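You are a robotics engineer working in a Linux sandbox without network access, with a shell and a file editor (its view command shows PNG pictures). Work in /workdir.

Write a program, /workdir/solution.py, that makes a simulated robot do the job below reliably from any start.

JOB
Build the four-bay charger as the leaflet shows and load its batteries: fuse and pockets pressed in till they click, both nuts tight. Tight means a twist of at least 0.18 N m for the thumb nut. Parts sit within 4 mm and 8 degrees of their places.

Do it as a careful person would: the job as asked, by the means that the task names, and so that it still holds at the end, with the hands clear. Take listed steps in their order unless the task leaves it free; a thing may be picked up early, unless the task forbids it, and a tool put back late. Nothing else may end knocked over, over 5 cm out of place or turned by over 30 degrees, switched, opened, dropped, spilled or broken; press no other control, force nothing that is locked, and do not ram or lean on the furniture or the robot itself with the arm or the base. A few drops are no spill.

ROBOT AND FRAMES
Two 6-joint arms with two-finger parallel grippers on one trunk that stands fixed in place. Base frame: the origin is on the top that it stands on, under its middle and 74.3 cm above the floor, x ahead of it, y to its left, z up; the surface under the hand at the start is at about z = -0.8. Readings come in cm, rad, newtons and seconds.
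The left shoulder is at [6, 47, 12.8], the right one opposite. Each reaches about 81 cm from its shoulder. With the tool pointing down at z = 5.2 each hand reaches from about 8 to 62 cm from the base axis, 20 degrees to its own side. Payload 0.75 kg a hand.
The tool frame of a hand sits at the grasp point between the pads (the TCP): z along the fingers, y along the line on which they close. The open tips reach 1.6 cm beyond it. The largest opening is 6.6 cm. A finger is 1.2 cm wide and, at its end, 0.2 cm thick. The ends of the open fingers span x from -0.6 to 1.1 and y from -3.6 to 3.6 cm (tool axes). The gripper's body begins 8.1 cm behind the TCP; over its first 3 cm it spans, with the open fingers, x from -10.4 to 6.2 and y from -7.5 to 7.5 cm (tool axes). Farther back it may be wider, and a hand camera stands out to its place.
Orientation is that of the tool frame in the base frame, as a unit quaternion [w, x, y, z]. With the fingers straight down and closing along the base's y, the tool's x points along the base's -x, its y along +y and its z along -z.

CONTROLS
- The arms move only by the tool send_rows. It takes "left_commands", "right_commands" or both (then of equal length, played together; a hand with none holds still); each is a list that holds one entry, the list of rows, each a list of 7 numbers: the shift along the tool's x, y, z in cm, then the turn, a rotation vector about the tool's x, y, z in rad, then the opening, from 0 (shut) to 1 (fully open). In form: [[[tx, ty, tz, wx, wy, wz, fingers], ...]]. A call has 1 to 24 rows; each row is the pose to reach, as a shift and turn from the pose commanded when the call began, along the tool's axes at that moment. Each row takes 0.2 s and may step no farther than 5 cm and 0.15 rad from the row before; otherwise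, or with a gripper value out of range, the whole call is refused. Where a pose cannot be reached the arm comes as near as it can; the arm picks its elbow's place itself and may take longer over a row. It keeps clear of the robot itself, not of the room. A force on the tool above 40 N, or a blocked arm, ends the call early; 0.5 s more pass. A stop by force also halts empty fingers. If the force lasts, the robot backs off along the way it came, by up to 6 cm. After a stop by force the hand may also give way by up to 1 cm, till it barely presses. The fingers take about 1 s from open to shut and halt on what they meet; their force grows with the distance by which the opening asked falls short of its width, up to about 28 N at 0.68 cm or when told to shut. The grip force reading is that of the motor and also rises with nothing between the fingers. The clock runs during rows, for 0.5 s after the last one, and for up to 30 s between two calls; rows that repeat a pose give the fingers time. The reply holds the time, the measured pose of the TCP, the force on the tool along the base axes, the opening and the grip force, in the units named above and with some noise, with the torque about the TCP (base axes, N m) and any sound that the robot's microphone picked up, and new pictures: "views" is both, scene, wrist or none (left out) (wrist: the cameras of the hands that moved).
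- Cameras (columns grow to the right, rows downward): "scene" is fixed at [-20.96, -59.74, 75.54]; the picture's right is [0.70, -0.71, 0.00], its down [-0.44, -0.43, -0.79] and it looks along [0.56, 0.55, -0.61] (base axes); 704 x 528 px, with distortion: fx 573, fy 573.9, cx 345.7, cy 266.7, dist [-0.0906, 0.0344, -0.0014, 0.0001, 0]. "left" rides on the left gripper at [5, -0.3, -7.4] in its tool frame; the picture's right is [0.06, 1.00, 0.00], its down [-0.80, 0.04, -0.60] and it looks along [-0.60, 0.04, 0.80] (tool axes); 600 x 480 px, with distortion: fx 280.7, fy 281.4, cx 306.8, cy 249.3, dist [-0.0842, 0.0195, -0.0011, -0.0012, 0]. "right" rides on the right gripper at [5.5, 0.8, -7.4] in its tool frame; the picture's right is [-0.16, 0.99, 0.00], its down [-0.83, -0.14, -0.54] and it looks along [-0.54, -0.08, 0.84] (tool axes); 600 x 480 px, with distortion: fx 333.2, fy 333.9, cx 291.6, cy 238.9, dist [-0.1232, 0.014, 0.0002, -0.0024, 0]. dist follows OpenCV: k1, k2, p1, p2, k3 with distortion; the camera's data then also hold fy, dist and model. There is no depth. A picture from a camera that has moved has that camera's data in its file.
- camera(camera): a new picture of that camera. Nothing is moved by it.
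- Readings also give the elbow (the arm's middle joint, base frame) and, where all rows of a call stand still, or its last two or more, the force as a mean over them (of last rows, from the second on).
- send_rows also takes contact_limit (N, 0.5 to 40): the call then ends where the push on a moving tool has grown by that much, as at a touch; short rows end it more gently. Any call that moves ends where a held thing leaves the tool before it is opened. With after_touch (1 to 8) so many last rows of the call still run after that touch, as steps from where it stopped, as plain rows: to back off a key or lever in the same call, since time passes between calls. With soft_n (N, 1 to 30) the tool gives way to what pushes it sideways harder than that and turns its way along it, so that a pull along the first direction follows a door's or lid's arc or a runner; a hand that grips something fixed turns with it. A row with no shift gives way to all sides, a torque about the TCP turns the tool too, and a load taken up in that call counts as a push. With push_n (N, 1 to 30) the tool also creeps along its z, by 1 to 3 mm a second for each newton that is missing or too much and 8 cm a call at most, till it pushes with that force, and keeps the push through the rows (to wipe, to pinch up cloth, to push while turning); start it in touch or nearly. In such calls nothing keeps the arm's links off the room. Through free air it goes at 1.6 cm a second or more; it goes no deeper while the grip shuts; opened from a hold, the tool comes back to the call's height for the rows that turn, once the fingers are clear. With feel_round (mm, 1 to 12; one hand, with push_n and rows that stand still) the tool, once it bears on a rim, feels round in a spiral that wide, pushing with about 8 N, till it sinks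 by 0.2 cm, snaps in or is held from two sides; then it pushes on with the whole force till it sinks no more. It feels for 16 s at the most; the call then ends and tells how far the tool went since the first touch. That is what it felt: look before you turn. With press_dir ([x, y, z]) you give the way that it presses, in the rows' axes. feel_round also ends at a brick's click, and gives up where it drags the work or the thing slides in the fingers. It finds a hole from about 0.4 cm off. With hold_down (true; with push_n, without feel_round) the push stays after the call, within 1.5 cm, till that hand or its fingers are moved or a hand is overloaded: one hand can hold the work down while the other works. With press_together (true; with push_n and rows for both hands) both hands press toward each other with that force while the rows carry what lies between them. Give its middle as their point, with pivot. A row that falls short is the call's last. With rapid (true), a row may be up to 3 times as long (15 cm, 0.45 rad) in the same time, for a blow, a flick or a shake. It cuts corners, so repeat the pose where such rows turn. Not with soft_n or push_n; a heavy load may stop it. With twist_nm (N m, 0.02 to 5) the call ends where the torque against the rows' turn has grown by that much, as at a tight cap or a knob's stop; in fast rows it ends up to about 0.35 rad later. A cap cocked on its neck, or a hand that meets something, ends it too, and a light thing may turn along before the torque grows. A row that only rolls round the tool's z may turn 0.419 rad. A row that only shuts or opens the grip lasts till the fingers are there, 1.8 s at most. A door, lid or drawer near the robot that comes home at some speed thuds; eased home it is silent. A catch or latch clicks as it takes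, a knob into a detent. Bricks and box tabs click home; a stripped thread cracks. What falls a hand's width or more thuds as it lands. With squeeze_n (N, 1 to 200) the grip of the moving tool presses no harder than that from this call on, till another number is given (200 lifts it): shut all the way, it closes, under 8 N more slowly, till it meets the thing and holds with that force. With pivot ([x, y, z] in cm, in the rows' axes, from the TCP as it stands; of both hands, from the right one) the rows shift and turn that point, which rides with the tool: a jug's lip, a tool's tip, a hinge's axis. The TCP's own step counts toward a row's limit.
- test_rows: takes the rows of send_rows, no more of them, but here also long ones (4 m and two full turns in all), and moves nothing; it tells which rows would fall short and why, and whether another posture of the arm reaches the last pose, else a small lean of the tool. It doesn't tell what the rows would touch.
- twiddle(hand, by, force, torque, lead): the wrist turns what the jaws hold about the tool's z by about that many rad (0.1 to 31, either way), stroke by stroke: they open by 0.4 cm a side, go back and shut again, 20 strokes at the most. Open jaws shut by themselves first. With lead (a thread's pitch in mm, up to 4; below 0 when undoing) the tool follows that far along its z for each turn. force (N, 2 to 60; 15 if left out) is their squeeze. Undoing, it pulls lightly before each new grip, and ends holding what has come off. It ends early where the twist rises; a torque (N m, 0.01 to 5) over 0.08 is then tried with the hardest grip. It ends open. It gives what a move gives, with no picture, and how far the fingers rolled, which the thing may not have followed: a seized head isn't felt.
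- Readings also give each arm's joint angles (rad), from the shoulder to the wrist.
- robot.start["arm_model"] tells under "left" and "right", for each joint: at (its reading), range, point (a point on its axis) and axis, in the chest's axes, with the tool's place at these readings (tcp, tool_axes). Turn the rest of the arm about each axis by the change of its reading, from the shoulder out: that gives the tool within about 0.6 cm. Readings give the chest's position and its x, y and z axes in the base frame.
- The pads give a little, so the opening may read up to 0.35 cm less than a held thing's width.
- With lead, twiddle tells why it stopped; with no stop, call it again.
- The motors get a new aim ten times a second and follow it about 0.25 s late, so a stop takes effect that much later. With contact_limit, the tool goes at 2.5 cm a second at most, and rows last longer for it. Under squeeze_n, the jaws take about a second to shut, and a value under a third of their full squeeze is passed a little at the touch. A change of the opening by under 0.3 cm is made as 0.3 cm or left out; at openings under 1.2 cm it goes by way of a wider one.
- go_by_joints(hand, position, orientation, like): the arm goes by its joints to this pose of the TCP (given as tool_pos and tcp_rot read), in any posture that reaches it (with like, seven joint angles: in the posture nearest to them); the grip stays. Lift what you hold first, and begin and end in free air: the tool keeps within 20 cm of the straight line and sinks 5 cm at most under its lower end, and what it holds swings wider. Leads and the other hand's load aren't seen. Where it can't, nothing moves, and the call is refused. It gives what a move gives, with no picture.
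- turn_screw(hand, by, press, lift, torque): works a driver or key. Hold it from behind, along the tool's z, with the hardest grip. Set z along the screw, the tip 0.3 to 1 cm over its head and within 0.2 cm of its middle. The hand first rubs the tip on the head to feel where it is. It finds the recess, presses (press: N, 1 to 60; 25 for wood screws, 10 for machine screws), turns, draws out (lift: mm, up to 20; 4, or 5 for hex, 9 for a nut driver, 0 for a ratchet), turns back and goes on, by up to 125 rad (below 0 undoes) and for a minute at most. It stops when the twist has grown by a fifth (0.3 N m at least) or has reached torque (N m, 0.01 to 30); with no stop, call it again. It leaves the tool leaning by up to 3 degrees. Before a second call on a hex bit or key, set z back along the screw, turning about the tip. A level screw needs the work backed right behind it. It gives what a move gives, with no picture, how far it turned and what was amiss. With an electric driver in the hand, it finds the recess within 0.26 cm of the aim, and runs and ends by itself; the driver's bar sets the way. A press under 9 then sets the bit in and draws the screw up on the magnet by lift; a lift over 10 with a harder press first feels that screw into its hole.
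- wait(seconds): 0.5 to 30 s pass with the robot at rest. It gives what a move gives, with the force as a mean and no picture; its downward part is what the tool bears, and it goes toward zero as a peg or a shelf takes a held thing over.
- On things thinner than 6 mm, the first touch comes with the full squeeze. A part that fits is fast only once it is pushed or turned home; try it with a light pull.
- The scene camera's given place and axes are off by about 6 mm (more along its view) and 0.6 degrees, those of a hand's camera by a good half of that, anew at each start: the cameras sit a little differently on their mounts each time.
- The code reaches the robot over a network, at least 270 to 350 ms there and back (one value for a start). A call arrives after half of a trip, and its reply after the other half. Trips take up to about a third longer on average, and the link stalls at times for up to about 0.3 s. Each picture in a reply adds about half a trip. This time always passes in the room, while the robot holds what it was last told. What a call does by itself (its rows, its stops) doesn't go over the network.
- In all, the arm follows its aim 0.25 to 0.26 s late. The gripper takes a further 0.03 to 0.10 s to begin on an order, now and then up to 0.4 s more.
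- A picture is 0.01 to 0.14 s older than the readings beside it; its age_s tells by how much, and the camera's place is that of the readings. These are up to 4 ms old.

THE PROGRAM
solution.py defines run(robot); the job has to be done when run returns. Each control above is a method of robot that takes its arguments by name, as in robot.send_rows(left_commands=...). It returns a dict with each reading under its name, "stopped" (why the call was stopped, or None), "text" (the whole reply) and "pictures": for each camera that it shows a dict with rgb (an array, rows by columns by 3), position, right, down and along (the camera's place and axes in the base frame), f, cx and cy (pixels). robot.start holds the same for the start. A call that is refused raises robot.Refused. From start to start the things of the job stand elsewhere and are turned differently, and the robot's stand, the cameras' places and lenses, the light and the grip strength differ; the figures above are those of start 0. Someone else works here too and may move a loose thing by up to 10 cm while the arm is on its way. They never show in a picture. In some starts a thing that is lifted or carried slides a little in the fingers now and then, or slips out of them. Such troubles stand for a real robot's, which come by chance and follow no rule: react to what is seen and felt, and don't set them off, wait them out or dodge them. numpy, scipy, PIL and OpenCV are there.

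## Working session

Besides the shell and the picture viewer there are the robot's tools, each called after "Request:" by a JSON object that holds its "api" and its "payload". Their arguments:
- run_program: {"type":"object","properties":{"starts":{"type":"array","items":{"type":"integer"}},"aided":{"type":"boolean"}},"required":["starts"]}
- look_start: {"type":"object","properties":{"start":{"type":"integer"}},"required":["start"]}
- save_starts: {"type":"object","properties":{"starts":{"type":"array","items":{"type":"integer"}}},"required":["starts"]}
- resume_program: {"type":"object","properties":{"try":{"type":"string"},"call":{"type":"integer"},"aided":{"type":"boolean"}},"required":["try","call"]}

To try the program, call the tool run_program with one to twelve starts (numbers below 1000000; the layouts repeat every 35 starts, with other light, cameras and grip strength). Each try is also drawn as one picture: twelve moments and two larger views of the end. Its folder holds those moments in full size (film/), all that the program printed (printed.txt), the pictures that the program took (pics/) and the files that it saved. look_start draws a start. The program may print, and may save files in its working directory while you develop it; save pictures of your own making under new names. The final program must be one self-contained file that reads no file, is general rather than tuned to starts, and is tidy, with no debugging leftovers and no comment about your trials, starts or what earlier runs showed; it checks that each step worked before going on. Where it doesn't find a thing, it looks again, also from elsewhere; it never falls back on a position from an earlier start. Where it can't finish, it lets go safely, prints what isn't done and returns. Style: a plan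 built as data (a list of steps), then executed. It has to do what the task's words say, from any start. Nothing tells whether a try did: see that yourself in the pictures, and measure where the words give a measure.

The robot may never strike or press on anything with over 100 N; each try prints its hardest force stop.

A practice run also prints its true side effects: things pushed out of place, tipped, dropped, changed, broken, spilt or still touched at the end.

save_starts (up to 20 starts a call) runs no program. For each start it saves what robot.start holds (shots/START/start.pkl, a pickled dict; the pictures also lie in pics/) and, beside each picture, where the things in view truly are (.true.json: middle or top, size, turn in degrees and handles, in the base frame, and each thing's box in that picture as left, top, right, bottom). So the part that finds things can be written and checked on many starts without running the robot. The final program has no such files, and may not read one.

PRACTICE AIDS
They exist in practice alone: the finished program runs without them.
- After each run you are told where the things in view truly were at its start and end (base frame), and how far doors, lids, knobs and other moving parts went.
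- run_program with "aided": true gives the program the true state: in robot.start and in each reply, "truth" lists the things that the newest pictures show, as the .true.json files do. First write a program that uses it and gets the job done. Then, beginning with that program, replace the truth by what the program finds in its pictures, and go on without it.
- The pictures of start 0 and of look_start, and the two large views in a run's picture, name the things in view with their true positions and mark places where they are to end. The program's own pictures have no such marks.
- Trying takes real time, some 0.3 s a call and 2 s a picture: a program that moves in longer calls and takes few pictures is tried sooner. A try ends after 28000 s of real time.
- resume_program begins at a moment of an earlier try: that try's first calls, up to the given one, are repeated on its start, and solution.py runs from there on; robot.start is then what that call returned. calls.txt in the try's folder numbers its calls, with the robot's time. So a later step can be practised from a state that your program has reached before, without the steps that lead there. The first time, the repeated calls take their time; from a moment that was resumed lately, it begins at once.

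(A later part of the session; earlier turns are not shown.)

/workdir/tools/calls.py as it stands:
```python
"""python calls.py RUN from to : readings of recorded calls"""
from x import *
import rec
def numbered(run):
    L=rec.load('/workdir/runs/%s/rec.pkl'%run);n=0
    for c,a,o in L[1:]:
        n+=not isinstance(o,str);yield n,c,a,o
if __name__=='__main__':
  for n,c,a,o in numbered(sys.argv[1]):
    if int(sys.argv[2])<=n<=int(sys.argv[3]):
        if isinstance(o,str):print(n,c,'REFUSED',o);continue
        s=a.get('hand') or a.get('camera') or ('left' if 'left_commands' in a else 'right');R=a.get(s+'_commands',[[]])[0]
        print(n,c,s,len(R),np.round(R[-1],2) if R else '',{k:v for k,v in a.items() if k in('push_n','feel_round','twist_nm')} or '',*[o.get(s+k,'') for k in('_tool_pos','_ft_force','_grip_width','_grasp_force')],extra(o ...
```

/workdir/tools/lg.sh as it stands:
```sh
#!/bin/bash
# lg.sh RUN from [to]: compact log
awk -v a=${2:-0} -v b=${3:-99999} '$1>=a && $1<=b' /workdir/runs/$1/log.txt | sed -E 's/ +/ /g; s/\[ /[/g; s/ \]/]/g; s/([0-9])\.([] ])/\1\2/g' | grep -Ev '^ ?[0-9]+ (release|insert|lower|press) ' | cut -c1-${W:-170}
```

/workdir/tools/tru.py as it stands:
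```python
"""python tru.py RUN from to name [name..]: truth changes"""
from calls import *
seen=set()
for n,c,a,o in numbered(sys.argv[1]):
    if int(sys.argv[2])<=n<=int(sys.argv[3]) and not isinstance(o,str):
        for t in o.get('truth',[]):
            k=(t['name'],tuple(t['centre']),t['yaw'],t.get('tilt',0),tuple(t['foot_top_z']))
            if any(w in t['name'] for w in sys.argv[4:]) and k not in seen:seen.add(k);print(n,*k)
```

```bash
cd /workdir && cat src/e_belief.py src/h_views.py
```

```text
# --------------------------------------------------------------------------
# What is known of the arms and the parts: one Kalman filter over a tree of frames
# --------------------------------------------------------------------------

def adjoint(matrix):
    """Takes a small shift and turn from a frame's own axes to those of its parent."""
    out = np.zeros((6, 6))
    out[:3, :3] = out[3:, 3:] = matrix[:3, :3]
    out[:3, 3:] = np.cross(matrix[:3, 3], matrix[:3, :3].T).T
    return out


def spread(shift, turn):
    """A covariance from the deviations of a shift (cm) and a turn (degrees)."""
    return np.diag(np.concatenate([np.ones(3) * shift, np.ones(3) * turn * DEG]) ** 2)


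class Unknown:
    """A few numbers or a pose that the filter estimates."""

    def __init__(self, value, index):
        self.value, self.index = np.array(value, float), index

    def correct(self, step):
        self.value = self.value @ nudge(step) if self.value.ndim == 2 else self.value + step


class Belief:
    ROOM = 260

    def __init__(self):
        self.covariance = np.zeros((self.ROOM, self.ROOM))
        self.unknowns = []
        self.sizing = self.add([1.0], [[0.05 ** 2]])
        self.table = Frame(self, None, pose((0, 0, -1.0)), spread((0, 0, 0.7), (0.05, 0.05, 0)))

    @property
    def size(self):
        return float(self.sizing.value[0])

    def add(self, value, covariance):
        start = self.unknowns[-1].index.stop if self.unknowns else 0
        self.unknowns.append(Unknown(value, slice(start, start + len(covariance))))
        self.forget(self.unknowns[-1], covariance)
        return self.unknowns[-1]

    def forget(self, unknown, covariance, kept=0.0):
        """Scales what is known of an unknown by `kept`, and adds fresh uncertainty."""
        self.covariance[unknown.index] *= kept
        self.covariance[:, unknown.index] *= kept
        self.covariance[unknown.index, unknown.index] += covariance

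    def learn(self, jacobian, information, gradient):
        """Takes in a measurement given in information form."""
        cross = self.covariance @ jacobian.T
        gain = cross @ np.linalg.inv(np.eye(len(gradient)) + information @ jacobian @ cross)
        self.covariance -= gain @ information @ cross.T
        self.covariance = (self.covariance + self.covariance.T) / 2
        step = gain @ gradient
        for unknown in self.unknowns:
            unknown.correct(step[unknown.index])

    def relation(self, viewpoint, frame):
        """A frame's pose in another, and how it depends on the unknowns."""
        (first, first_jacobian), (second, second_jacobian) = viewpoint.locate(), frame.locate()
        relative = inverse(first) @ second
        return relative, second_jacobian - adjoint(inverse(relative)) @ first_jacobian


class Frame:
    """A frame at an uncertain pose in its parent."""

    def __init__(self, belief, parent, local, covariance):
        self.belief, self.parent = belief, parent
        self.local = belief.add(local, covariance)

    @property
    def pose(self):
        return self.local.value if self.parent is None else self.parent.pose @ self.local.value

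    def locate(self):
        above, jacobian = self.parent.locate() if self.parent else (np.eye(4), np.zeros((6, Belief.ROOM)))
        jacobian = adjoint(inverse(self.local.value)) @ jacobian
        jacobian[:, self.local.index] += np.eye(6)
        return above @ self.local.value, jacobian

    def attach(self, parent):
        """From now on the frame moves with another parent."""
        relative, jacobian = self.belief.relation(parent, self)
        covariance, index = self.belief.covariance, self.local.index
        rows = jacobian @ covariance
        covariance[index], covariance[:, index] = rows, rows.T
        covariance[index, index] = rows @ jacobian.T
        self.parent, self.local.value = parent, relative

    def relabel(self, turn):
        """Gives the frame other axes, for a thing that looks the same turned."""
        mapping, covariance, index = adjoint(inverse(turn)), self.belief.covariance, self.local.index
        covariance[index] = mapping @ covariance[index]
        covariance[:, index] = covariance[:, index] @ mapping.T
        self.local.value = self.local.value @ turn

    def loosen(self, covariance, about=None, kept=1.0):
        """Adds uncertainty, given in the frame `about` (by default level axes at the frame's place)."""
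        about = pose(self.pose[:3, 3]) if about is None else about
        mapping = adjoint(inverse(self.pose) @ about)
        self.belief.forget(self.local, mapping @ covariance @ mapping.T, kept)

    def put(self, parent, where, covariance, about=None):
        """Starts afresh from a pose in the base frame."""
        self.parent, self.local.value = parent, inverse(parent.pose) @ where
        self.loosen(covariance, about, kept=0.0)


class Joints:
    """The frame at the end of an arm's joints, whose readings are off and whose links sag."""

    OFFSETS = np.diag((np.array([1.5, 1.0, 1.5, 3.5, 1.5, 3.0]) * DEG) ** 2)
    SAGS = np.diag((np.array([0.0, 0.04, 0.3, 0.5, 0.7, 0.0]) * DEG) ** 2)

    def __init__(self, belief, chain):
        self.chain, self.read, self.load = chain, np.zeros(6), 0.0
        self.offset = belief.add(np.zeros(6), self.OFFSETS)
        self.sag = belief.add(np.array([0.0, 0.01, 0.2, 0.3, 0.2, 0.0]) * DEG, self.SAGS)
        self.torques = np.zeros(6)

    def set(self, read, load):
        self.read, self.load, self.torques = read, load, self.chain.torques(read, load)

    def true_for(self, read, load):
        return read + self.offset.value + self.sag.value * self.chain.torques(read, load)

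    @property
    def true(self):
        return self.read + self.offset.value + self.sag.value * self.torques

    def reading_for(self, true):
        return true - self.offset.value - self.sag.value * self.chain.torques(true - self.offset.value, self.load)

    @property
    def pose(self):
        return self.chain.tool(self.true)

    def locate(self):
        jacobian, columns = np.zeros((6, Belief.ROOM)), self.chain.jacobian(self.true)
        jacobian[:, self.offset.index], jacobian[:, self.sag.index] = columns, columns * self.torques
        return self.pose, jacobian


# --------------------------------------------------------------------------
# Choosing where to look from
# --------------------------------------------------------------------------

def frames_along(directions, rolls):
    """Rotation matrices whose z axes are the given directions."""
    across = unit(np.cross(Y + 1e-6, directions))
    return np.stack([across, np.cross(directions, across), directions], -1) @ spins(2, rolls)


class Window:
    """The part of a hand camera's picture that its fingers leave free."""

    CELL = 6

    def __init__(self, arm, blockers):
        self.lens = arm.lens
        columns, rows = np.meshgrid(*(np.arange(self.CELL / 2, side, self.CELL) for side in self.lens.extent))
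        self.rays = self.lens.rays(np.stack([columns, rows], -1))
        free = cast(blockers, self.rays.reshape(-1, 3))[3].reshape(rows.shape) < 0
        self.room = ndimage.distance_transform_edt(np.pad(free, 1))[1:-1, 1:-1].astype(np.float32) * self.CELL

    def margins(self, points):
        """How many pixels inside the free part the points (in the camera's frame) appear."""
        pixels = self.lens.project(points)
        cells = np.clip(pixels // self.CELL, 0, np.array(self.room.shape[::-1]) - 1).astype(int)
        shown = self.lens.holds(pixels) & (points[..., 2] > 0.5 * norm(points))
        return self.room[cells[..., 1], cells[..., 0]] * shown


def viewpoints(arm, window, targets, distances, slant, clutter, count=1500):
    """Random joint angles, clear of the clutter, at which the camera has one of the targets in view."""
    random = arm.rig.random
    rays = random.choice(window.rays[window.room > 0.5 * window.room.max()], count)
    tilt, bearing = slant * np.sqrt(random.random(count)), random.uniform(0, 2 * math.pi, count)
    away = np.stack([np.sin(tilt) * np.cos(bearing), np.sin(tilt) * np.sin(bearing), np.cos(tilt)], 1)
    cameras = np.tile(np.eye(4), (count, 1, 1))
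    cameras[:, :3, :3] = (frames_along(-away, random.uniform(0, 2 * math.pi, count))
                          @ np.swapaxes(frames_along(rays, np.zeros(count)), 1, 2))
    cameras[:, :3, 3] = random.choice(targets, count) + away * random.uniform(*distances, (count, 1))
    angles = arm.chain.solve(cameras @ inverse(arm.camera.local.value))
    angles = angles[(arm.chain.room(angles) > 0.15) & (np.abs(angles[:, 3]) < 1.5)]
    return angles[arm.gaps(angles, clutter) > 2.5]


def in_cameras(arm, angles, points):
    """The camera's places at the joint angles, and the points in its frames there."""
    cameras = arm.chain.tool(angles) @ arm.camera.local.value
    return cameras[:, :3, 3], (points - cameras[:, None, :3, 3]) @ cameras[:, :3, :3]


def shortest_round(start, stops):
    """The stops in an order that keeps the way short."""
    way = [start, *stops]
    for _ in range(3):
        for first, last in itertools.combinations(range(1, len(way)), 2):
            other = way[:first] + way[first:last + 1][::-1] + way[last + 1:]
            way = min(way, other, key=lambda order: stride(np.array(order[:-1]), np.array(order[1:])).sum())
    return way[1:]


def covering_views(arm, window, points, distances, clutter, count):
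    """Joint angles from which the points are seen from near by and from several sides."""
    angles = viewpoints(arm, window, points, distances, 40 * DEG, clutter, 2500)
    eyes, seen = in_cameras(arm, angles, points)
    sides = unit(eyes[:, None] - points)
    worth = (window.margins(seen) > 20) * np.minimum(distances[0] * 1.2 / norm(seen), 1) ** 2 * sides[..., 2] ** 2
    novelty, covered, chosen = np.ones_like(worth), np.zeros(len(points)), []
    for _ in range(min(count, len(angles))):
        best = np.argmax((worth * novelty) @ 0.4 ** covered)
        covered += worth[best] * novelty[best]
        novelty = np.where(worth[best] > 0.3, np.minimum(novelty, norm(sides - sides[best]) / 0.5), novelty)
        chosen.append(angles[best])
    return shortest_round(arm.joints.true, chosen)



def side_views(arm, window, points, across, clutter, screens, count):
    """Joint angles from which the points are seen past the screens at a low angle, best along `across`."""
    middle = points.mean(0)
    angles = viewpoints(arm, window, [middle], norm(points - middle).max() + np.array([10, 22]), 70 * DEG, clutter)
    eyes, seen = in_cameras(arm, angles, points)
    lines = points + np.linspace(0.03, 0.9, 18)[:, None, None, None] * (eyes[:, None] - points)
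    shown = (screens.gaps(dots(lines)) > 0).all(0) & (window.margins(seen) > 15)
    sides, chosen = unit(eyes - middle), []
    worth = shown.mean(1) * (0.5 * norm(sides[:, :2]) + np.abs(sides @ across)) / norm(eyes - middle)
    for _ in range(min(count, np.count_nonzero(worth))):
        chosen.append(angles[worth.argmax()])
        worth = worth * np.minimum(norm(sides - sides[worth.argmax()]), 1)
    return shortest_round(arm.joints.true, chosen)
```

```bash
cd /workdir/tools && export OMP_NUM_THREADS=1 && W=140 ./lg.sh 036_start8 595 960 | grep -Ev ' (settle|roll) ' | head -120; python tru.py 036_start8 0 1100 chassis cover | head -50
```

```text
 596 grasp [-0.3 0 0.6 -0 0.1 0] w0.76
 597 >> send_rows heard: snap
 598 push (30,) {} [1.2 1 -0.5 -0.1 -0.2 0.9] F[-1 0 -2] w0.76
 602 sight r chassis ok 0.57 n389 s1.4 [-0 0 0 -0 0 -0] T[2 0 -7] t0
 602 sight r fuse ok 0.80 n83 s0.7 [-0.6 -0 0.4 0.7 0.4 0.4] T[0 1 1] t1
 602 check [0.6 0.9 -0.2 0.5 0.1 1.3] F[1 0 -3] w2.45
 602 STEP 8
 602 CARRY cover left final from [46 25] tilt 7 7 w1.17 cost 3.7
 605 sight l cover FAIL 0.12 n317 s1.6 [0 0 0 0 0 0] 
 605 !! The cover: it is not where it was.
 620 search 0.73 [48 33 3] [0 0 1] T[-4 0 2] t0 | 0.73 [48 33 3] [0 0 1] T[-3 0 2] t0
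 620 CARRY cover left final from [48 33] tilt 8 7 w1.17 cost 3.7
 622 sight l cover ok 0.84 n319 s0.6 [-0.4 0.8 0.6 0.1 0.1 -0.3] T[-3 0 3] t0
 625 grasp [-0.4 0 -0.2 0 0.1 0] w1.29
 627 sight l cover ok 0.81 n267 s0.7 [0.2 0.1 -0.6 -0.2 -0 0.1] T[-2 0 2] t0
 630 sight l chassis FAIL 0.00 n0 s0.0 [0 0 0 0 0 0] T[2 0 -7] t0
 630 sight l cover ok 0.71 n276 s0.6 [-0.3 -0 0 -0.1 -0.1 -0.1] T[1 -1 1] t1
 632 sight r chassis ok 0.69 n136 s1.1 [-0.1 0 0 -0 0 -0] T[1 0 -7] t0
 632 sight r cover ok 0.52 n412 s1.4 [-0.1 0.2 0 0.1 0.1 0.3] T[1 0 1] t1
 639 sight l chassis FAIL 0.00 n0 s0.0 [0 0 0 0 0 0] T[2 0 -7] t0
 639 sight r chassis ok 0.57 n52 s0.4 [0 -0 -0 0 -0 0] T[2 0 -7] t0
 639 sight r cover ok 0.62 n283 s1.0 [0.3 0.1 0.5 0 -0.1 -0.1] T[1 0 1] t1
 639 sight l cover ok 0.72 n264 s1.5 [0.1 -0.1 -0.4 -0.1 0.2 -0.1] T[1 0 1] t1
 643 dip 1.23 [0.4 0 7.3 0.3 -0.3 -0.1] F[-3 10 -3] w1.29
 645 sight l chassis FAIL 0.69 n12 s0.3 [0 0 0 0 0 0] T[2 0 -7] t0
 645 sight r chassis ok 0.79 n48 s0.0 [-0 -0 -0 -0 0 -0] T[2 0 -7] t0
 645 sight r cover ok 0.60 n259 s0.8 [1.3 0.2 -0.7 0.2 -0.2 0] T[1 0 1] t0
 645 sight l cover ok 0.75 n260 s2.1 [-1.2 -0.2 0.4 -0.2 0.3 -0.1] T[1 0 2] t0
 651 sight l chassis ok 0.46 n45 s1.8 [-0.6 -0.1 0 -0 0 -0.1] T[1 -1 -7] t0
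 651 sight r chassis FAIL 0.41 n17 s0.4 [0 0 0 0 0 0] T[1 -1 -7] t0
 651 sight r cover ok 0.69 n287 s0.7 [0.6 0 0.3 -0.1 0 0.1] T[1 0 1] t0
 651 sight l cover ok 0.78 n295 s1.7 [-1 -0.5 0.4 -0.1 0.1 0] T[2 0 1] t0
 651 check [-0.8 -0.5 0.4 0 -0 0.2] F[0 -1 -2] w3.19
 651 STEP 9
 651 CARRY nut right final from [19 -28] tilt 1 0 w2.22 cost 3.6
 654 sight r nut ok 0.75 n187 s0.5 [-0.9 -0.7 -0.1 0.1 -0.1 0.1] T[1 0 1] t0
 657 grasp [2.2 -0 2.1 0 0.2 -0] w2.18
 659 sight r nut ok 0.42 n240 s0.8 [-0.6 -1 -0.6 -1.1 1.2 -0.2] T[1 0 1] t0
 660 DROP nut [19 -20 9]
 661 >> send_rows heard: thud
 662 !! The nut: it slipped in the fingers.
 679 search 0.73 [24 -20 -0] [-0 0 1] T[2 0 0] t180 | 0.72 [24 -20 -0] [0 0 1] T[2 0 0] t180
 679 CARRY nut right final from [24 -20] tilt 3 0 w2.22 cost 3.6
 682 sight r nut ok 0.70 n183 s1.1 [0.3 0.6 -0.3 0.2 0.1 0.6] T[1 1 -1] t180
 685 grasp [0.1 -0 0.3 0 -0 0] w2.14
 687 sight r nut ok 0.49 n217 s0.9 [-0.1 -0.4 -1 -1.3 1.3 -0] T[0 0 -2] t179
 691 sight r cover ok 0.53 n285 s1.7 [0 -0 -0.2 -0.1 -0 -0] T[2 0 1] t0
 691 sight r stud ok 0.79 n23 s1.4 [-0.3 0.5 -0 0 0 0] 
 691 sight r nut ok 0.63 n235 s0.3 [0 0.1 -0.3 0 0.1 0.1] T[1 1 -3] t178
 693 sight l cover ok 0.87 n390 s1.8 [0 0.1 -0.1 0.1 -0 0] T[2 0 1] t0
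 693 sight l nut ok 0.77 n71 s0.8 [-0.3 -0.5 1.1 1.3 -0.9 -0] T[1 1 -1] t178
 697 sight r cover ok 0.68 n266 s2.1 [0 -0 -0 -0.1 0 -0] T[1 0 1] t0
 697 sight l cover ok 0.86 n401 s2.3 [-0 -0 0.1 0 -0 0] T[1 0 1] t0
 697 sight l stud ok 0.88 n19 s1.3 [-0.1 -0.4 0.2 0 0 0] 
 697 sight r stud FAIL 0.00 n0 s0.0 [0 0 0 0 0 0] 
 697 sight l nut ok 0.66 n66 s2.0 [-0.1 -0.2 -0.2 1.8 -1.2 0.1] T[1 0 -1] t179
 697 sight r nut ok 0.65 n232 s2.6 [-0.1 -0.2 0.2 -2.5 1.2 0] T[1 0 -1] t179
 702 dip 1.09 [-0.6 -0.2 8.9 -0.1 0.1 -0.2] F[0 -2 2] w2.14
 703 dip 0.30 [-0.6 -0.1 6.8 -0.1 0.3 -0.2] F[0 -1 1] w2.14
 705 sight r cover ok 0.67 n210 s2.5 [-0 -0.1 0.2 -0.1 0 -0] T[1 0 1] t0
 705 sight l cover ok 0.85 n385 s1.0 [0 0 0 0 -0 0] T[1 0 1] t0
 705 sight l stud FAIL 0.00 n0 s0.0 [0 0 0 0 0 0] 
 705 sight r stud FAIL 0.00 n0 s0.0 [0 0 0 0 0 0] 
 705 sight l nut ok 0.60 n62 s1.7 [0.6 1.1 -0.8 5.2 -3.1 0.1] T[1 0 -1] t179
 705 sight r nut ok 0.64 n234 s3.5 [-0.3 -0.6 0.4 -4.2 2.4 0] T[1 0 -1] t179
 759 dip 0.13 
 791 >> send_rows stopped in row 6 (right hand): the torque grew by the amount asked; the commanded pose is now the measured one
 799 tighten 0.30 
 799 screw [0 0 0 0 0 0] F[0 -3 0] w2.14
 804 sight r cover ok 0.63 n325 s3.5 [0 0 -0.2 -0 0.1 0] T[2 0 1] t0
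 804 sight l cover ok 0.86 n388 s1.3 [-0 -0 0.1 0 -0 -0] T[1 0 1] t0
 804 sight l nut ok 0.67 n104 s1.3 [0.2 0 -3 1.4 -3 0.1] T[1 0 -2] t180
 804 sight r nut ok 0.81 n146 s1.1 [0.1 -0.1 -0 -1.1 -0.6 -0.8] T[1 0 -2] t180
 804 check [0.3 -0.1 -3 0.4 -3.6 -0.7] F[0 0 -4] w4.24
 804 STEP 10
 804 CARRY nut right final from [49 -20] tilt 0 0 w2.22 cost 4.0
 807 sight r nut ok 0.84 n178 s0.9 [-1 -1.5 0.2 0.1 -0.2 0.5] T[0 2 1] t0
 810 dip 0.13 
 811 grasp [-0.4 0 1.3 -0 0.3 -0] w2.14
 813 sight r nut ok 0.60 n253 s1.0 [-0 0.6 0.8 1.4 -0.1 -0.3] T[0 2 1] t0
 816 sight r cover ok 0.51 n324 s1.6 [0 0 -0.1 0 0 0] T[1 0 1] t0
 816 sight r stud ok 0.82 n26 s1.1 [0.1 0.9 0 0 0 0] 
 816 sight r nut ok 0.63 n256 s0.6 [0.2 0.1 0.6 -0.4 0.1 0.1] T[1 0 -1] t1
 819 sight l cover ok 0.83 n349 s2.3 [-0 0 0 0 -0 0] T[1 0 1] t0
 819 sight l nut ok 0.85 n28 s1.1 [0.2 0.3 0.9 -3 1.7 -0] T[0 0 1] t1
 822 sight r cover ok 0.60 n270 s2.0 [0 -0 0 -0 0 -0] T[1 0 1] t0
 822 sight l cover ok 0.78 n297 s1.3 [0 0 -0 0 0 0] T[1 0 1] t0
 822 sight l stud ok 0.90 n21 s1.2 [-0.2 -0.3 -0.1 0 0 0] 
 822 sight r stud FAIL 0.00 n0 s0.0 [0 0 0 0 0 0] 
 822 sight l nut ok 0.78 n30 s1.1 [-0.1 -0.2 0.6 -1.1 0.6 0] T[0 0 1] t4
 822 sight r nut ok 0.64 n256 s2.5 [0.4 0.6 -0.2 3.3 -1.8 0] T[0 0 1] t4
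 833 dip 2.07 [0.6 0.6 8.2 0.1 0.4 0.1] F[-2 -7 0] w2.14
 835 sight r cover ok 0.66 n205 s1.1 [-0 -0 0 -0 0 -0] T[2 1 1] t0
 835 sight l cover ok 0.80 n287 s1.9 [0 0 -0 0 -0 0] T[1 0 1] t0
 835 sight l stud FAIL 0.00 n0 s0.0 [0 0 0 0 0 0] 
 835 sight r stud FAIL 0.00 n0 s0.0 [0 0 0 0 0 0] 
 835 sight l nut FAIL 0.83 n12 s1.0 [0 0 0 0 0 0] T[0 1 2] t0
 835 sight r nut ok 0.65 n257 s0.6 [-0 -0.1 -0.3 0.9 -0.7 0.2] T[0 0 2] t0
 900 >> send_rows stopped in row 13 (right hand): the torque grew by the amount asked; the commanded pose is now the measured one
 905 dip 0.14 
 917 >> send_rows stopped in row 1 (right hand): the held thing left the tool; the commanded pose is now the measured one
 920 tighten 0.15 
 926 !! The nut: the fingers did not get hold of it.
 944 search 0.75 [25 -0 6] [0 -0 1] T[1 0 1] t0 | 0.63 [15 -14 6] [0 -0 -1] T[1 0 0] t180
 944 CARRY nut left final from [25 -0] tilt 2 0 w2.22 cost 4.5
 948 sight l nut ok 0.79 n179 s1.0 [-0.3 -0.6 0.1 0.3 0 1.1] T[1 -1 1] t0
 951 dip 0.40 
 952 grasp [2.2 0 1.6 -0 0.1 0] w2.16
 954 sight l nut ok 0.63 n244 s0.9 [-0.2 -0.3 -0 2.9 -2.2 0] T[1 0 1] t3
 955 >> send_rows stopped in row 5 (left hand): the force on the tool passed its limit at 40 N (the readings are from after the stop); the c
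 955 !! The nut: the left arm was held up on its way (stopped in row 5 (left hand): the force on the tool passed its limit at 40 N (the read
 957 sight l nut ok 0.66 n227 s3.3 [0.1 -0.6 -1.4 -0.3 -2.1 0.3] T[1 -1 2] t11
 957 CARRY nut left via [33 45] from [23 1] tilt 5 5 w2.20 cost 5.3
 959 >> send_rows stopped in row 11 (left hand): the force on the tool passed its limit at 40 N (the readings are from after the stop); the 
 959 !! The nut: the left arm was held up on its way (stopped in row 11 (left hand): the force on the tool passed its limit at 40 N (the rea
1 charger chassis (19.4, -6.0, 2.5) 59.0 0 (-1.0, 6.1)
1 charger cover (46.1, 25.3, 2.7) -93.0 0 (-1.0, 6.4)
604 charger cover (47.6, 31.4, 2.7) -95.0 0 (-1.0, 6.4)
605 charger cover (48.1, 33.1, 2.7) -95.0 0 (-1.0, 6.4)
625 charger cover (48.0, 33.1, 2.7) -95.0 0 (-1.0, 6.4)
626 charger cover (47.8, 33.1, 5.4) -95.0 0 (1.6, 9.1)
628 charger cover (49.1, 29.9, 13.6) -96.0 7 (8.4, 18.7)
629 charger cover (19.5, -5.7, 12.7) 59.0 1 (8.9, 16.5)
633 charger cover (19.4, -6.1, 5.6) 59.0 1 (1.7, 9.4)
634 charger cover (19.3, -5.9, 5.2) 59.0 0 (1.4, 9.0)
635 charger cover (19.7, -6.2, 5.7) 59.0 1 (1.8, 9.7)
636 charger cover (19.6, -6.0, 5.5) 59.0 1 (1.6, 9.3)
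637 charger cover (19.4, -6.0, 5.4) 59.0 1 (1.5, 9.2)
640 charger cover (19.4, -6.0, 5.3) 59.0 1 (1.5, 9.2)
641 charger cover (19.5, -6.2, 5.6) 59.0 1 (1.7, 9.6)
643 charger cover (19.5, -5.9, 4.1) 59.0 0 (0.4, 7.9)
646 charger cover (19.5, -6.1, 3.5) 59.0 0 (-0.2, 7.1)
647 charger cover (19.4, -6.1, 3.5) 59.0 0 (-0.2, 7.2)
648 charger cover (19.4, -6.1, 3.5) 59.0 0 (-0.2, 7.1)
715 charger chassis (19.5, -6.1, 2.6) 60.0 0 (-1.0, 6.1)
715 charger cover (19.5, -6.2, 3.5) 60.0 0 (-0.2, 7.2)
716 charger chassis (19.4, -6.1, 2.5) 60.0 0 (-1.0, 6.1)
716 charger cover (19.5, -6.2, 3.5) 60.0 0 (-0.2, 7.1)
725 charger chassis (19.4, -6.1, 2.6) 60.0 0 (-1.0, 6.1)
735 charger chassis (19.4, -6.0, 2.6) 59.0 0 (-1.0, 6.1)
744 charger chassis (19.4, -6.1, 2.5) 59.0 0 (-1.0, 6.1)
745 charger chassis (19.3, -6.0, 2.5) 59.0 0 (-1.0, 6.1)
745 charger cover (19.4, -6.0, 3.5) 59.0 0 (-0.2, 7.1)
755 charger cover (19.4, -6.0, 3.5) 59.0 0 (-0.2, 7.2)
766 charger chassis (19.3, -6.0, 2.6) 59.0 0 (-1.0, 6.1)
776 charger chassis (19.4, -6.1, 2.6) 59.0 0 (-1.0, 6.1)
776 charger cover (19.4, -6.2, 3.5) 59.0 0 (-0.2, 7.2)
777 charger cover (19.4, -6.2, 3.5) 59.0 0 (-0.2, 7.1)
844 charger chassis (19.4, -6.2, 2.5) 59.0 0 (-1.0, 6.1)
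845 charger chassis (19.4, -6.3, 2.5) 59.0 0 (-1.0, 6.1)
845 charger cover (19.5, -6.3, 3.5) 59.0 0 (-0.2, 7.2)
846 charger cover (19.5, -6.3, 3.5) 59.0 0 (-0.2, 7.1)
855 charger chassis (19.5, -6.3, 2.5) 59.0 0 (-1.0, 6.1)
865 charger chassis (19.5, -6.3, 2.5) 58.0 0 (-1.0, 6.1)
865 charger cover (19.5, -6.4, 3.5) 58.0 0 (-0.2, 7.1)
869 charger cover (19.5, -6.3, 3.5) 58.0 0 (-0.2, 7.1)
885 charger chassis (19.5, -6.4, 2.5) 58.0 0 (-1.0, 6.1)
885 charger cover (19.6, -6.4, 3.5) 58.0 0 (-0.2, 7.1)
889 charger chassis (19.6, -6.3, 2.5) 58.0 0 (-1.0, 6.1)
889 charger cover (19.6, -6.3, 3.5) 58.0 0 (-0.2, 7.1)
895 charger chassis (19.6, -6.5, 2.5) 57.0 0 (-1.0, 6.1)
895 charger cover (19.6, -6.6, 3.5) 57.0 0 (-0.2, 7.1)
899 charger chassis (19.6, -6.4, 2.5) 58.0 0 (-1.0, 6.1)
899 charger cover (19.7, -6.4, 3.5) 58.0 0 (-0.2, 7.1)
900 charger cover (19.7, -6.6, 3.5) 57.0 0 (-0.2, 7.1)
```

```bash
cd /workdir/tools && export OMP_NUM_THREADS=1 && python tru.py 036_start8 896 930 chassis thumb | head -50; python calls.py 036_start8 895 927 | cut -c1-200; W=140 ./lg.sh 036_start8 835 926 | grep roll
```

```text
896 charger chassis (19.6, -6.5, 2.5) 57.0 0 (-1.0, 6.1)
896 thumb nut (24.1, 0.6, 5.7) -11.0 0 (4.9, 6.4)
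899 charger chassis (19.6, -6.4, 2.5) 58.0 0 (-1.0, 6.1)
899 thumb nut (24.1, 0.7, 5.7) -11.0 0 (4.9, 6.4)
900 thumb nut (24.2, 0.6, 5.6) -169.0 0 (4.9, 6.4)
903 thumb nut (24.2, 0.6, 5.6) -149.0 0 (4.9, 6.4)
906 thumb nut (24.2, 0.6, 5.6) -147.0 0 (4.9, 6.4)
909 thumb nut (24.2, 0.6, 5.6) -151.0 0 (4.9, 6.4)
910 thumb nut (24.2, 0.6, 5.6) -154.0 0 (4.9, 6.4)
911 thumb nut (24.2, 0.6, 5.6) -156.0 0 (4.9, 6.4)
912 thumb nut (24.2, 0.6, 5.6) -159.0 0 (4.9, 6.4)
913 thumb nut (24.2, 0.6, 5.6) -161.0 0 (4.9, 6.4)
914 charger chassis (19.6, -6.6, 2.5) 57.0 0 (-1.0, 6.1)
914 thumb nut (24.2, 0.6, 5.6) -164.0 0 (4.9, 6.4)
915 thumb nut (24.2, 0.5, 5.6) -167.0 0 (4.9, 6.4)
916 thumb nut (24.2, 0.5, 5.6) -170.0 0 (4.9, 6.4)
917 charger chassis (19.6, -7.0, 2.5) 56.0 0 (-1.0, 6.1)
917 thumb nut (24.4, 0.0, 5.7) -125.0 0 (4.9, 6.4)
918 thumb nut (24.4, 0.0, 5.7) -124.0 0 (4.9, 6.4)
920 thumb nut (24.4, 0.0, 5.7) -123.0 0 (4.9, 6.4)
921 thumb nut (24.4, 0.0, 5.6) -130.0 0 (4.9, 6.4)
924 thumb nut (24.4, 0.0, 5.6) -129.0 0 (4.9, 6.4)
925 thumb nut (24.4, 0.0, 5.6) 154.0 0 (4.9, 6.4)
926 thumb nut (24.4, 0.0, 5.6) -171.0 0 (4.9, 6.4)
895 send_rows right 13 [ 0.  0.  0. -0. -0.  3.  0.] {'twist_nm': 0.12} [24.89, 0.33, 6.8] [2.6, -0.1, 0.0] 2.17 32.7 
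896 send_rows right 2 [0.   0.   0.   0.   0.   0.   0.55]  [23.99, 0.8, 6.79] [4.0, 8.3, -0.5] 3.67 0.1 
897 send_rows right 12 [ 0.    0.    0.    0.    0.   -2.99  0.55]  [24.04, 0.76, 6.8] [2.5, 6.9, -0.2] 3.67 0.0 
898 send_rows right 1 [-0.32 -0.33  1.11 -0.01  0.   -0.02  0.55]  [23.76, 1.08, 6.62] [-2.7, -8.4, -0.8] 3.67 0.0 
899 send_rows right 2 [0. 0. 0. 0. 0. 0. 0.]  [23.69, 0.96, 6.62] [-2.6, -6.0, 0.9] 2.11 32.9 
900 send_rows right 13 [ 0.  0.  0.  0. -0.  3.  0.] {'twist_nm': 0.12} [25.31, 0.43, 6.6] [0.9, 2.1, 5.2] 2.11 32.8 stopped in row 13 (right hand): the torque grew by the amount asked; the commanded 
901 send_rows right 2 [0.   0.   0.   0.   0.   0.   0.55]  [25.29, 0.4, 6.6] [-1.8, -5.5, -1.3] 3.63 0.1 
902 go_by_joints right 0   [25.3, 0.43, 6.6] [1.5, 5.3, 0.4] 3.63 0.0 
903 send_rows right 11 [ 0.    0.    0.    0.    0.   -2.74  0.55]  [25.19, 0.43, 6.6] [2.0, 3.5, -0.9] 3.63 0.1 
904 send_rows right 4 [-1.93  0.02 -0.78  0.02 -0.01 -0.03  0.55]  [23.79, 1.07, 6.79] [3.5, 10.3, 0.0] 3.63 0.1 
905 send_rows right 2 [-0.07  0.22  1.68 -0.03  0.   -0.    0.55]  [23.56, 1.07, 6.47] [-0.9, -3.0, 0.9] 3.63 0.0 
906 send_rows right 2 [0. 0. 0. 0. 0. 0. 0.]  [23.41, 0.92, 6.39] [-0.7, -1.3, 1.7] 2.03 33.1 
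907 send_rows right 1 [ 0.   -0.01 -0.    0.    0.    0.05  0.  ]  [23.37, 1.02, 6.4] [-1.8, -5.3, 1.7] 2.0 33.3 
908 send_rows right 1 [ 0.   -0.01  0.   -0.    0.    0.05  0.  ]  [23.36, 1.08, 6.39] [-2.2, -3.6, 0.1] 1.97 32.7 
909 send_rows right 1 [ 0.   -0.01  0.    0.   -0.    0.05  0.  ]  [23.37, 1.12, 6.39] [-1.5, -4.6, 0.5] 1.96 32.9 
910 send_rows right 1 [ 0.   -0.01  0.   -0.    0.    0.05  0.  ]  [23.37, 1.19, 6.39] [-0.3, -0.2, 0.3] 1.95 32.8 
911 send_rows right 1 [ 0.   -0.01  0.   -0.    0.    0.05  0.  ]  [23.4, 1.26, 6.42] [-0.1, 0.0, -0.4] 1.95 33.1 
912 send_rows right 1 [ 0.   -0.01 -0.    0.   -0.    0.05  0.  ]  [23.42, 1.33, 6.4] [-1.5, -3.2, 0.0] 1.93 33.3 
913 send_rows right 1 [ 0.   -0.01 -0.    0.   -0.    0.05  0.  ]  [23.45, 1.38, 6.4] [1.1, 2.2, -1.0] 1.93 33.6 
914 send_rows right 1 [ 0.   -0.01 -0.    0.   -0.    0.05  0.  ]  [23.49, 1.42, 6.39] [-1.2, -1.8, 0.2] 1.92 33.3 
915 send_rows right 1 [ 0.   -0.01 -0.   -0.    0.    0.05  0.  ]  [23.53, 1.47, 6.38] [2.2, 4.2, -0.1] 1.9 32.8 
916 send_rows right 1 [ 0.   -0.01 -0.    0.   -0.    0.05  0.  ]  [23.6, 1.51, 6.39] [2.1, 6.6, -0.1] 1.89 32.6 
917 send_rows right 1 [ 0.   -0.01 -0.    0.   -0.    0.05  0.  ]  [23.23, 1.51, 6.39] [-1.7, -1.3, 1.0] 0.0 23.8 stopped in row 1 (right hand): the held thing left the tool; the commanded pose is now
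918 send_rows right 1 [ 0.   -0.01 -0.   -0.    0.    0.05  0.  ]  [23.23, 1.62, 6.39] [1.2, 3.3, 0.9] 0.0 24.5 
919 send_rows right 1 [ 0.   -0.01 -0.   -0.    0.    0.05  0.  ]  [23.18, 1.56, 6.39] [-1.3, -1.6, -0.6] 0.0 24.8 
920 send_rows right 1 [ 0.   -0.01  0.    0.   -0.    0.05  0.  ]  [23.14, 1.52, 6.44] [-3.3, -6.8, -1.8] 0.0 24.0 
921 send_rows right 2 [0.   0.   0.   0.   0.   0.   0.55]  [23.12, 1.53, 6.45] [-1.0, -2.1, 0.5] 3.6 0.1 
922 go_by_joints right 0   [23.12, 1.53, 6.45] [0.6, 0.1, -1.9] 3.6 0.2 
923 send_rows right 3 [ 0.    0.    0.   -0.    0.   -0.69  0.55]  [23.13, 1.54, 6.45] [0.0, 1.8, -1.1] 3.6 0.0 
924 send_rows right 2 [ 1.13  0.28 -0.71  0.01  0.    0.02  0.55]  [23.82, 1.04, 6.68] [2.9, 10.2, -0.9] 3.6 0.0 
925 send_rows right 2 [0. 0. 0. 0. 0. 0. 0.]  [22.87, 1.18, 6.62] [0.9, 8.7, -0.2] 0.0 25.2 
926 send_rows right 2 [0.   0.   0.   0.   0.   0.   0.64]  [24.0, 0.89, 6.67] [1.8, 3.9, -1.2] 4.19 0.0 
927 send_rows right 9 [ 0.44 -0.09 -6.4   0.01  0.    0.01  0.64]  [24.2, 0.83, 12.63] [0.9, 0.2, -3.1] 4.19 0.0 
 840 roll 3.0 tw 0.03 [0 -2 4] 2.16 [-0.1 0.9 0.2 0.2 0 -45.1] 
 845 roll 3.0 tw 0.07 [1 4 -2] 2.13 [-2.3 0.5 0.7 0.1 -0.2 -45.1] 
 850 roll 3.0 tw 0.05 [-4 -13 0] 2.16 [-2.8 1.6 0.6 0.3 -0.3 -44.9] 
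 855 roll 3.0 tw 0.02 [2 4 -0] 2.18 [-4.1 2.2 0.9 -0 -0.3 -44.9] 
 860 roll 3.0 tw 0.05 [2 2 8] 2.14 [-4.6 3.4 0.6 0.5 -0.4 -44.7] 
 865 roll 3.0 tw 0.05 [2 1 -1] 2.14 [-5.9 2.9 -0.4 0 -0.6 -44.7] 
 870 roll 3.0 tw 0.07 [-1 -9 4] 2.17 [-5.4 4.1 -0.6 0.3 -0.3 -44.7] 
 875 roll 3.0 tw 0.04 [3 1 -0] 2.18 [-5 2.8 -1.4 -0.1 -0.3 -44.8] 
 880 roll 3.0 tw 0.10 [-0 -9 5] 2.14 [-6 4.6 -0.6 0.3 -0.3 -44.7] 
 885 roll 3.0 tw 0.07 [2 -0 0] 2.16 [-7.8 4.3 0.7 0.2 -0.3 -44.2] 
 890 roll 3.0 tw 0.06 [1 -6 7] 2.18 [-6 4.6 -0.6 0.2 -0.5 -44.9] 
 895 roll 3.0 tw 0.09 [3 -0 0] 2.17 [-10.6 5.1 -1 0.5 -0.4 -44.2] 
 900 roll 3.0 tw -0.04 [1 2 5] 2.11 [-12.2 8.9 1.5 0.6 -0.7 -57.3] 
```

```bash
cd /workdir/tools && export OMP_NUM_THREADS=1; W=130 ./lg.sh 036_start7 0 880 | grep -E 'chassis|STEP|!!' | awk '{print}' | tail -50; python tru.py 036_start7 0 850 chassis | tail -12
```

```text
 540 sight r chassis ok 0.69 n162 s1.2 [0 -0 -0 -0 0 -0] T[8 -1 -11] t0
 547 sight l chassis ok 0.68 n204 s0.7 [-0.1 -0 0 0 0 0.1] T[8 -1 -10] t0
 547 sight r chassis ok 0.68 n117 s1.2 [-0 -0.2 0 -0 -0 -0] T[8 -1 -11] t0
 553 sight l chassis ok 0.70 n339 s1.4 [-0 0.1 0 -0 -0 -0.1] T[8 -1 -10] t0
 553 sight r chassis ok 0.74 n241 s1.4 [0.1 -0 -0 0 0 0] T[8 -1 -11] t0
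 553 STEP 6
 564 !! The fan: it slipped in the fingers.
 610 sight l chassis ok 0.62 n123 s1.1 [0 0.1 -0 0 0 0] T[8 -1 -11] t0
 612 sight r chassis ok 0.71 n349 s2.3 [0.1 -0.2 -0 0 0 0] T[8 -1 -10] t0
 615 sight l chassis ok 0.50 n132 s1.3 [0 -0 -0 -0 -0 -0] T[8 -1 -10] t0
 615 sight r chassis ok 0.69 n334 s3.9 [-0.1 0.1 0 0 0 0] T[8 -1 -11] t0
 622 sight l chassis ok 0.49 n130 s0.6 [0.3 0.2 -0 -0 0 -0.1] T[8 -1 -11] t0
 622 sight r chassis ok 0.69 n318 s1.3 [-0.4 -0.1 0 0 -0 0.1] T[8 -1 -11] t0
 628 sight l chassis ok 0.64 n176 s1.0 [0.1 -0 -0 -0 0 -0] T[8 -1 -10] t0
 628 sight r chassis ok 0.69 n365 s1.3 [-0.1 -0 -0 0 -0 0] T[8 -1 -10] t0
 642 STEP 7
 672 sight r chassis ok 0.67 n348 s1.7 [0 -0 -0 0 -0 0] T[8 -1 -10] t0
 675 sight l chassis ok 0.64 n384 s0.8 [0.1 -0.1 -0 0 -0 0] T[8 -1 -10] t0
 678 sight r chassis ok 0.67 n387 s1.9 [0.1 0 -0 -0 -0 -0] T[8 -1 -10] t0
 678 sight l chassis ok 0.62 n346 s0.8 [0 -0 -0 0 0 0] T[8 -1 -10] t0
 684 sight r chassis ok 0.60 n357 s1.9 [-0.4 -0.3 -0 -0 -0 0.1] T[7 -1 -10] t0
 684 sight l chassis ok 0.62 n314 s1.1 [0.3 0.4 0 -0 -0 0] T[8 -1 -10] t0
 691 sight r chassis ok 0.67 n378 s1.4 [0 0 -0 0 0 -0] T[8 -1 -10] t0
 691 sight l chassis ok 0.63 n316 s0.7 [0 0 0 0 -0 0] T[8 -1 -10] t0
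 704 sight l chassis ok 0.54 n425 s0.8 [-0 0 0 0 0 -0] T[8 -1 -10] t0
 719 STEP 8
 729 sight l chassis FAIL 0.00 n0 s0.0 [0 0 0 0 0 0] T[8 -1 -10] t0
 731 sight r chassis ok 0.74 n251 s1.3 [-0 0 0 -0 0 -0] T[8 -1 -10] t0
 734 sight l chassis FAIL 0.00 n0 s0.0 [0 0 0 0 0 0] T[8 -1 -10] t0
 734 sight r chassis ok 0.67 n105 s0.4 [0 -0 -0 -0 -0 0] T[8 -1 -10] t0
 742 sight l chassis FAIL 0.00 n0 s0.0 [0 0 0 0 0 0] T[8 -1 -10] t0
 742 sight r chassis ok 0.52 n82 s0.6 [-0.5 0.8 0 -0 -0 0.2] T[9 0 -10] t0
 751 sight l chassis ok 0.58 n25 s0.8 [-0.3 0.2 -0 0 0 -0.3] T[9 0 -10] t0
 751 sight r chassis FAIL 0.86 n12 s0.4 [0 0 0 0 0 0] T[9 0 -10] t0
 777 sight l chassis FAIL 0.02 n35 s0.7 [0 0 0 0 0 0] T[9 -5 -10] t0
 802 sight l chassis FAIL 0.08 n31 s0.7 [0 0 0 0 0 0] T[9 -6 -10] t0
 827 sight l chassis FAIL 0.00 n0 s0.0 [0 0 0 0 0 0] T[9 -6 -10] t0
 830 sight r chassis FAIL 0.12 n80 s1.4 [0 0 0 0 0 0] T[9 -6 -10] t0
 841 sight l chassis FAIL 0.00 n0 s0.0 [0 0 0 0 0 0] T[9 -6 -10] t0
 841 sight r chassis FAIL 0.18 n46 s1.0 [0 0 0 0 0 0] T[9 -6 -10] t0
 850 sight l chassis FAIL 0.00 n0 s0.0 [0 0 0 0 0 0] T[9 -6 -10] t0
 850 sight r chassis FAIL 0.20 n43 s0.3 [0 0 0 0 0 0] T[9 -6 -10] t0
 850 !! The cover: it came down on the rim.
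 857 sight l chassis FAIL 0.00 n0 s0.0 [0 0 0 0 0 0] T[9 -6 -10] t0
 861 sight r chassis FAIL 0.19 n262 s1.5 [0 0 0 0 0 0] T[9 -6 -10] t0
 868 sight l chassis FAIL 0.00 n0 s0.0 [0 0 0 0 0 0] T[9 -6 -10] t0
 868 sight r chassis FAIL 0.27 n126 s1.7 [0 0 0 0 0 0] T[9 -6 -10] t0
 877 sight l chassis FAIL 0.00 n0 s0.0 [0 0 0 0 0 0] T[9 -6 -10] t0
 877 sight r chassis FAIL 0.29 n113 s1.4 [0 0 0 0 0 0] T[9 -6 -10] t0
 877 !! The cover: it came down on the rim.
1 charger chassis (26.8, 13.8, 2.9) -84.0 0 (-0.6, 6.3)
769 charger chassis (26.6, 13.7, 2.9) -19.0 0 (-0.6, 6.3)
770 charger chassis (27.1, 13.9, 2.9) 56.0 0 (-0.6, 6.3)
772 charger chassis (26.8, 14.3, 2.9) 59.0 0 (-0.6, 6.3)
797 charger chassis (26.8, 14.4, 2.9) 60.0 0 (-0.6, 6.3)
```

```bash
cd /workdir/tools && export OMP_NUM_THREADS=1 && W=200 ./lg.sh 036_start7 719 803 | grep -v 'chassis FAIL 0.00'; python calls.py 036_start7 762 773 | cut -c1-260; python tru.py 036_start7 730 773 cover | tail -22
```

```text
 719 study True [0.2 0 -0 0.1 -2.8 1.3] F[5 -5 -3] w6.60 T[7 -1 -2] t2
 719 check [0.2 0 -0 0.1 -2.8 1.3] F[5 -5 -3] w6.60
 719 STEP 8
 719 CARRY cover left final from [36 56] tilt 0 0 w1.16 cost 3.1
 721 sight l cover ok 0.80 n372 s0.5 [-0.9 -0.4 -0.4 0.2 0.1 -0.1] T[10 1 -2] t0
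 722 settle 0 0.028
 724 grasp [0.8 0 1.1 -0 0 -0] w1.27
 726 sight l cover ok 0.79 n257 s0.3 [0.3 -0.3 0.1 -0.4 -0.1 0.1] T[10 1 -1] t0
 729 sight l cover ok 0.80 n265 s2.4 [-0 0.2 -4.7 0.2 -0.1 0.1] T[7 0 -1] t0
 731 sight r chassis ok 0.74 n251 s1.3 [-0 0 0 -0 0 -0] T[8 -1 -10] t0
 731 sight r cover ok 0.73 n425 s1.3 [-0.1 0 -1.1 -0 0.2 0.1] T[8 -1 -2] t0
 732 settle 0 0.043
 734 sight r chassis ok 0.67 n105 s0.4 [0 -0 -0 -0 -0 0] T[8 -1 -10] t0
 734 sight r cover ok 0.67 n399 s1.5 [0 0.1 -0.2 0.2 -0.3 -0.1] T[8 0 -3] t1
 734 sight l cover ok 0.77 n292 s1.5 [0.1 -0.1 0.9 -0.1 0 -0] T[8 0 -2] t1
 739 settle 5 0.058
 740 dip 1.40 [-2.2 -1.1 10 -0.1 0.5 -0.2] F[-2 2 -1] w1.27
 742 sight r chassis ok 0.52 n82 s0.6 [-0.5 0.8 0 -0 -0 0.2] T[9 0 -10] t0
 742 sight r cover ok 0.78 n368 s0.9 [0.2 0.1 -0.3 0 0.2 -0.1] T[8 0 -2] t1
 742 sight l cover ok 0.75 n286 s1.3 [-0 -0.1 0.5 -0.1 -0.1 0.1] T[8 -1 -1] t1
 744 dip 0.40 [1.9 -2.3 3.2 0.1 -0.4 -0.1] F[-4 5 17] w1.28
 745 >> send_rows the left tool went since the first touch: [-0.03, 0.08, -0.05]
 746 push (10,) {'feel_round': 3} [0.1 -2.4 2.2 0 0.2 -0.2] F[1 -1 1] w1.28
 751 sight l chassis ok 0.58 n25 s0.8 [-0.3 0.2 -0 0 0 -0.3] T[9 0 -10] t0
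 751 sight r chassis FAIL 0.86 n12 s0.4 [0 0 0 0 0 0] T[9 0 -10] t0
 751 sight r cover ok 0.84 n403 s5.5 [1.2 1.8 1.5 2 -0.2 0] T[8 -1 -2] t3
 751 sight l cover ok 0.68 n367 s2.0 [-0.6 0.9 -0.6 0.2 -0 -0] T[8 0 -2] t3
 763 study True [1.2 0.6 3.4 2.8 0.1 0.2] F[-3 3 0] w6.58 T[9 -1 -2] t3
 763 check [1.2 0.6 3.4 2.8 0.1 0.2] F[-3 3 0] w6.58
 763 CARRY cover left final from [28 14] tilt 3 0 w1.16 cost 3.1
 765 sight l cover ok 0.69 n324 s0.3 [0.2 0.3 -0 0 -0.2 -0.2] T[8 -1 -2] t3
 766 settle 0 0.054
 768 grasp [-1.2 0 0.8 0 0 -0] w1.27
 771 dip 0.40 [2.8 2.4 4.8 1 -0.7 -6.9] F[-3 5 20] w2.39
 772 >> send_rows the left tool went since the first touch: [-0.09, 0.39, -0.07]
 773 push (10,) {'feel_round': 3} [-2.2 0.8 4 0.1 -0.4 -11.8] F[0 0 2] w2.00
 777 sight l chassis FAIL 0.02 n35 s0.7 [0 0 0 0 0 0] T[9 -5 -10] t0
 777 sight l cover FAIL 0.11 n361 s0.7 [0 0 0 0 0 0] T[8 -2 -1] t3
 788 study True [-5.1 -0.2 3 -2.4 1 -36.3] F[-7 6 -2] w6.60 T[8 0 -2] t3
 788 check [-5.1 -0.2 3 -2.4 1 -36.3] F[-7 6 -2] w6.60
 788 CARRY cover left final from [28 14] tilt 3 0 w1.16 cost 3.1
 791 sight l cover ok 0.70 n362 s0.5 [0.5 -0.1 0.2 -0.3 -0.3 0.1] T[8 0 -2] t3
 792 settle 0 0.209
 794 grasp [0.5 0 1.7 0 0.2 -0] w1.27
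 796 dip 0.40 [-0.3 -0.2 2.6 0.8 0.3 -9.9] F[-2 6 19] w2.15
 797 >> send_rows the left tool went since the first touch: [-0.11, 0.15, 0.06]
 798 push (10,) {'feel_round': 3} [-1.1 -2.1 3.5 0.6 0.3 -12.3] F[3 -2 2] w1.97
 802 sight l chassis FAIL 0.08 n31 s0.7 [0 0 0 0 0 0] T[9 -6 -10] t0
 802 sight l cover FAIL 0.11 n273 s0.5 [0 0 0 0 0 0] T[6 -5 -2] t3
762 send_rows left 8 [ 6.17  0.62 -2.89 -0.08 -0.08  0.93  1.  ]  [41.1, 12.28, 12.54] [-3.2, 2.6, -0.2] 6.58 0.0 
763 camera left 0       
764 send_rows left 16 [-14.23  -1.16   3.64   0.06   0.6   -1.69   0.48]  [26.74, 13.98, 12.35] [3.9, -5.5, 0.6] 3.18 0.1 
765 camera left 0       
766 send_rows left 2 [ 0.07 -0.1   2.65  0.    0.02  0.    0.48]  [26.68, 14.15, 10.54] [1.0, -0.4, 2.4] 3.18 0.0 
767 send_rows left 6 [ 0.02  0.27  2.99 -0.    0.   -0.01  0.48]  [27.09, 14.15, 7.61] [0.4, -0.6, 2.9] 3.18 0.0 
768 send_rows left 2 [0. 0. 0. 0. 0. 0. 0.]  [26.87, 14.06, 7.52] [0.3, -1.5, 5.9] 1.27 32.6 
769 send_rows left 24 [ 0.29  0.15 -0.55  0.03  0.02 -1.89  0.  ]  [26.95, 14.49, 7.59] [4.7, -3.2, 2.9] 2.41 32.8 
770 send_rows left 16 [-0.19  0.31  0.22  0.    0.03 -1.26  0.  ]  [27.25, 14.89, 7.62] [6.0, -5.8, 4.6] 2.39 33.0 
771 send_rows left 3 [-0.17  0.06  1.36 -0.02 -0.03 -0.    0.  ]  [27.25, 14.89, 7.61] [-3.0, 5.3, 19.9] 2.39 32.7 
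772 send_rows left 6 [0. 0. 0. 0. 0. 0. 0.] {'push_n': 10, 'feel_round': 3} [27.14, 15.24, 7.55] [5.4, -6.7, 9.6] 2.12 32.8 the left tool went since the first touch: [-0.09, 0.39, -0.07]
773 go_by_joints left 0   [27.13, 15.23, 7.57] [-0.1, 0.2, 2.0] 2.0 33.4 
730 charger cover (26.7, 13.9, 11.9) 96.0 0 (8.2, 15.6)
732 charger cover (26.8, 13.5, 6.1) 96.0 1 (2.2, 10.0)
733 charger cover (26.8, 13.5, 6.1) 96.0 1 (2.1, 10.0)
735 charger cover (27.0, 13.5, 6.3) 96.0 2 (2.3, 10.2)
736 charger cover (26.9, 13.3, 6.2) 96.0 2 (2.2, 10.2)
737 charger cover (26.9, 13.4, 6.2) 96.0 2 (2.2, 10.2)
738 charger cover (27.0, 13.6, 6.0) 96.0 1 (2.1, 10.0)
739 charger cover (26.9, 13.6, 6.0) 96.0 1 (2.1, 9.9)
740 charger cover (26.7, 13.9, 4.7) 96.0 1 (1.0, 8.5)
743 charger cover (26.8, 13.7, 4.1) 96.0 3 (0.1, 8.0)
745 charger cover (26.7, 13.7, 4.1) 96.0 2 (0.1, 8.0)
748 charger cover (26.7, 13.7, 4.1) 96.0 3 (0.1, 8.0)
769 charger cover (26.5, 13.7, 4.2) 162.0 2 (0.1, 8.2)
770 charger cover (27.0, 13.8, 4.2) -123.0 2 (0.2, 8.2)
772 charger cover (26.8, 14.2, 4.1) -120.0 2 (0.1, 8.2)
773 charger cover (26.8, 14.2, 4.2) -120.0 2 (0.1, 8.2)
```

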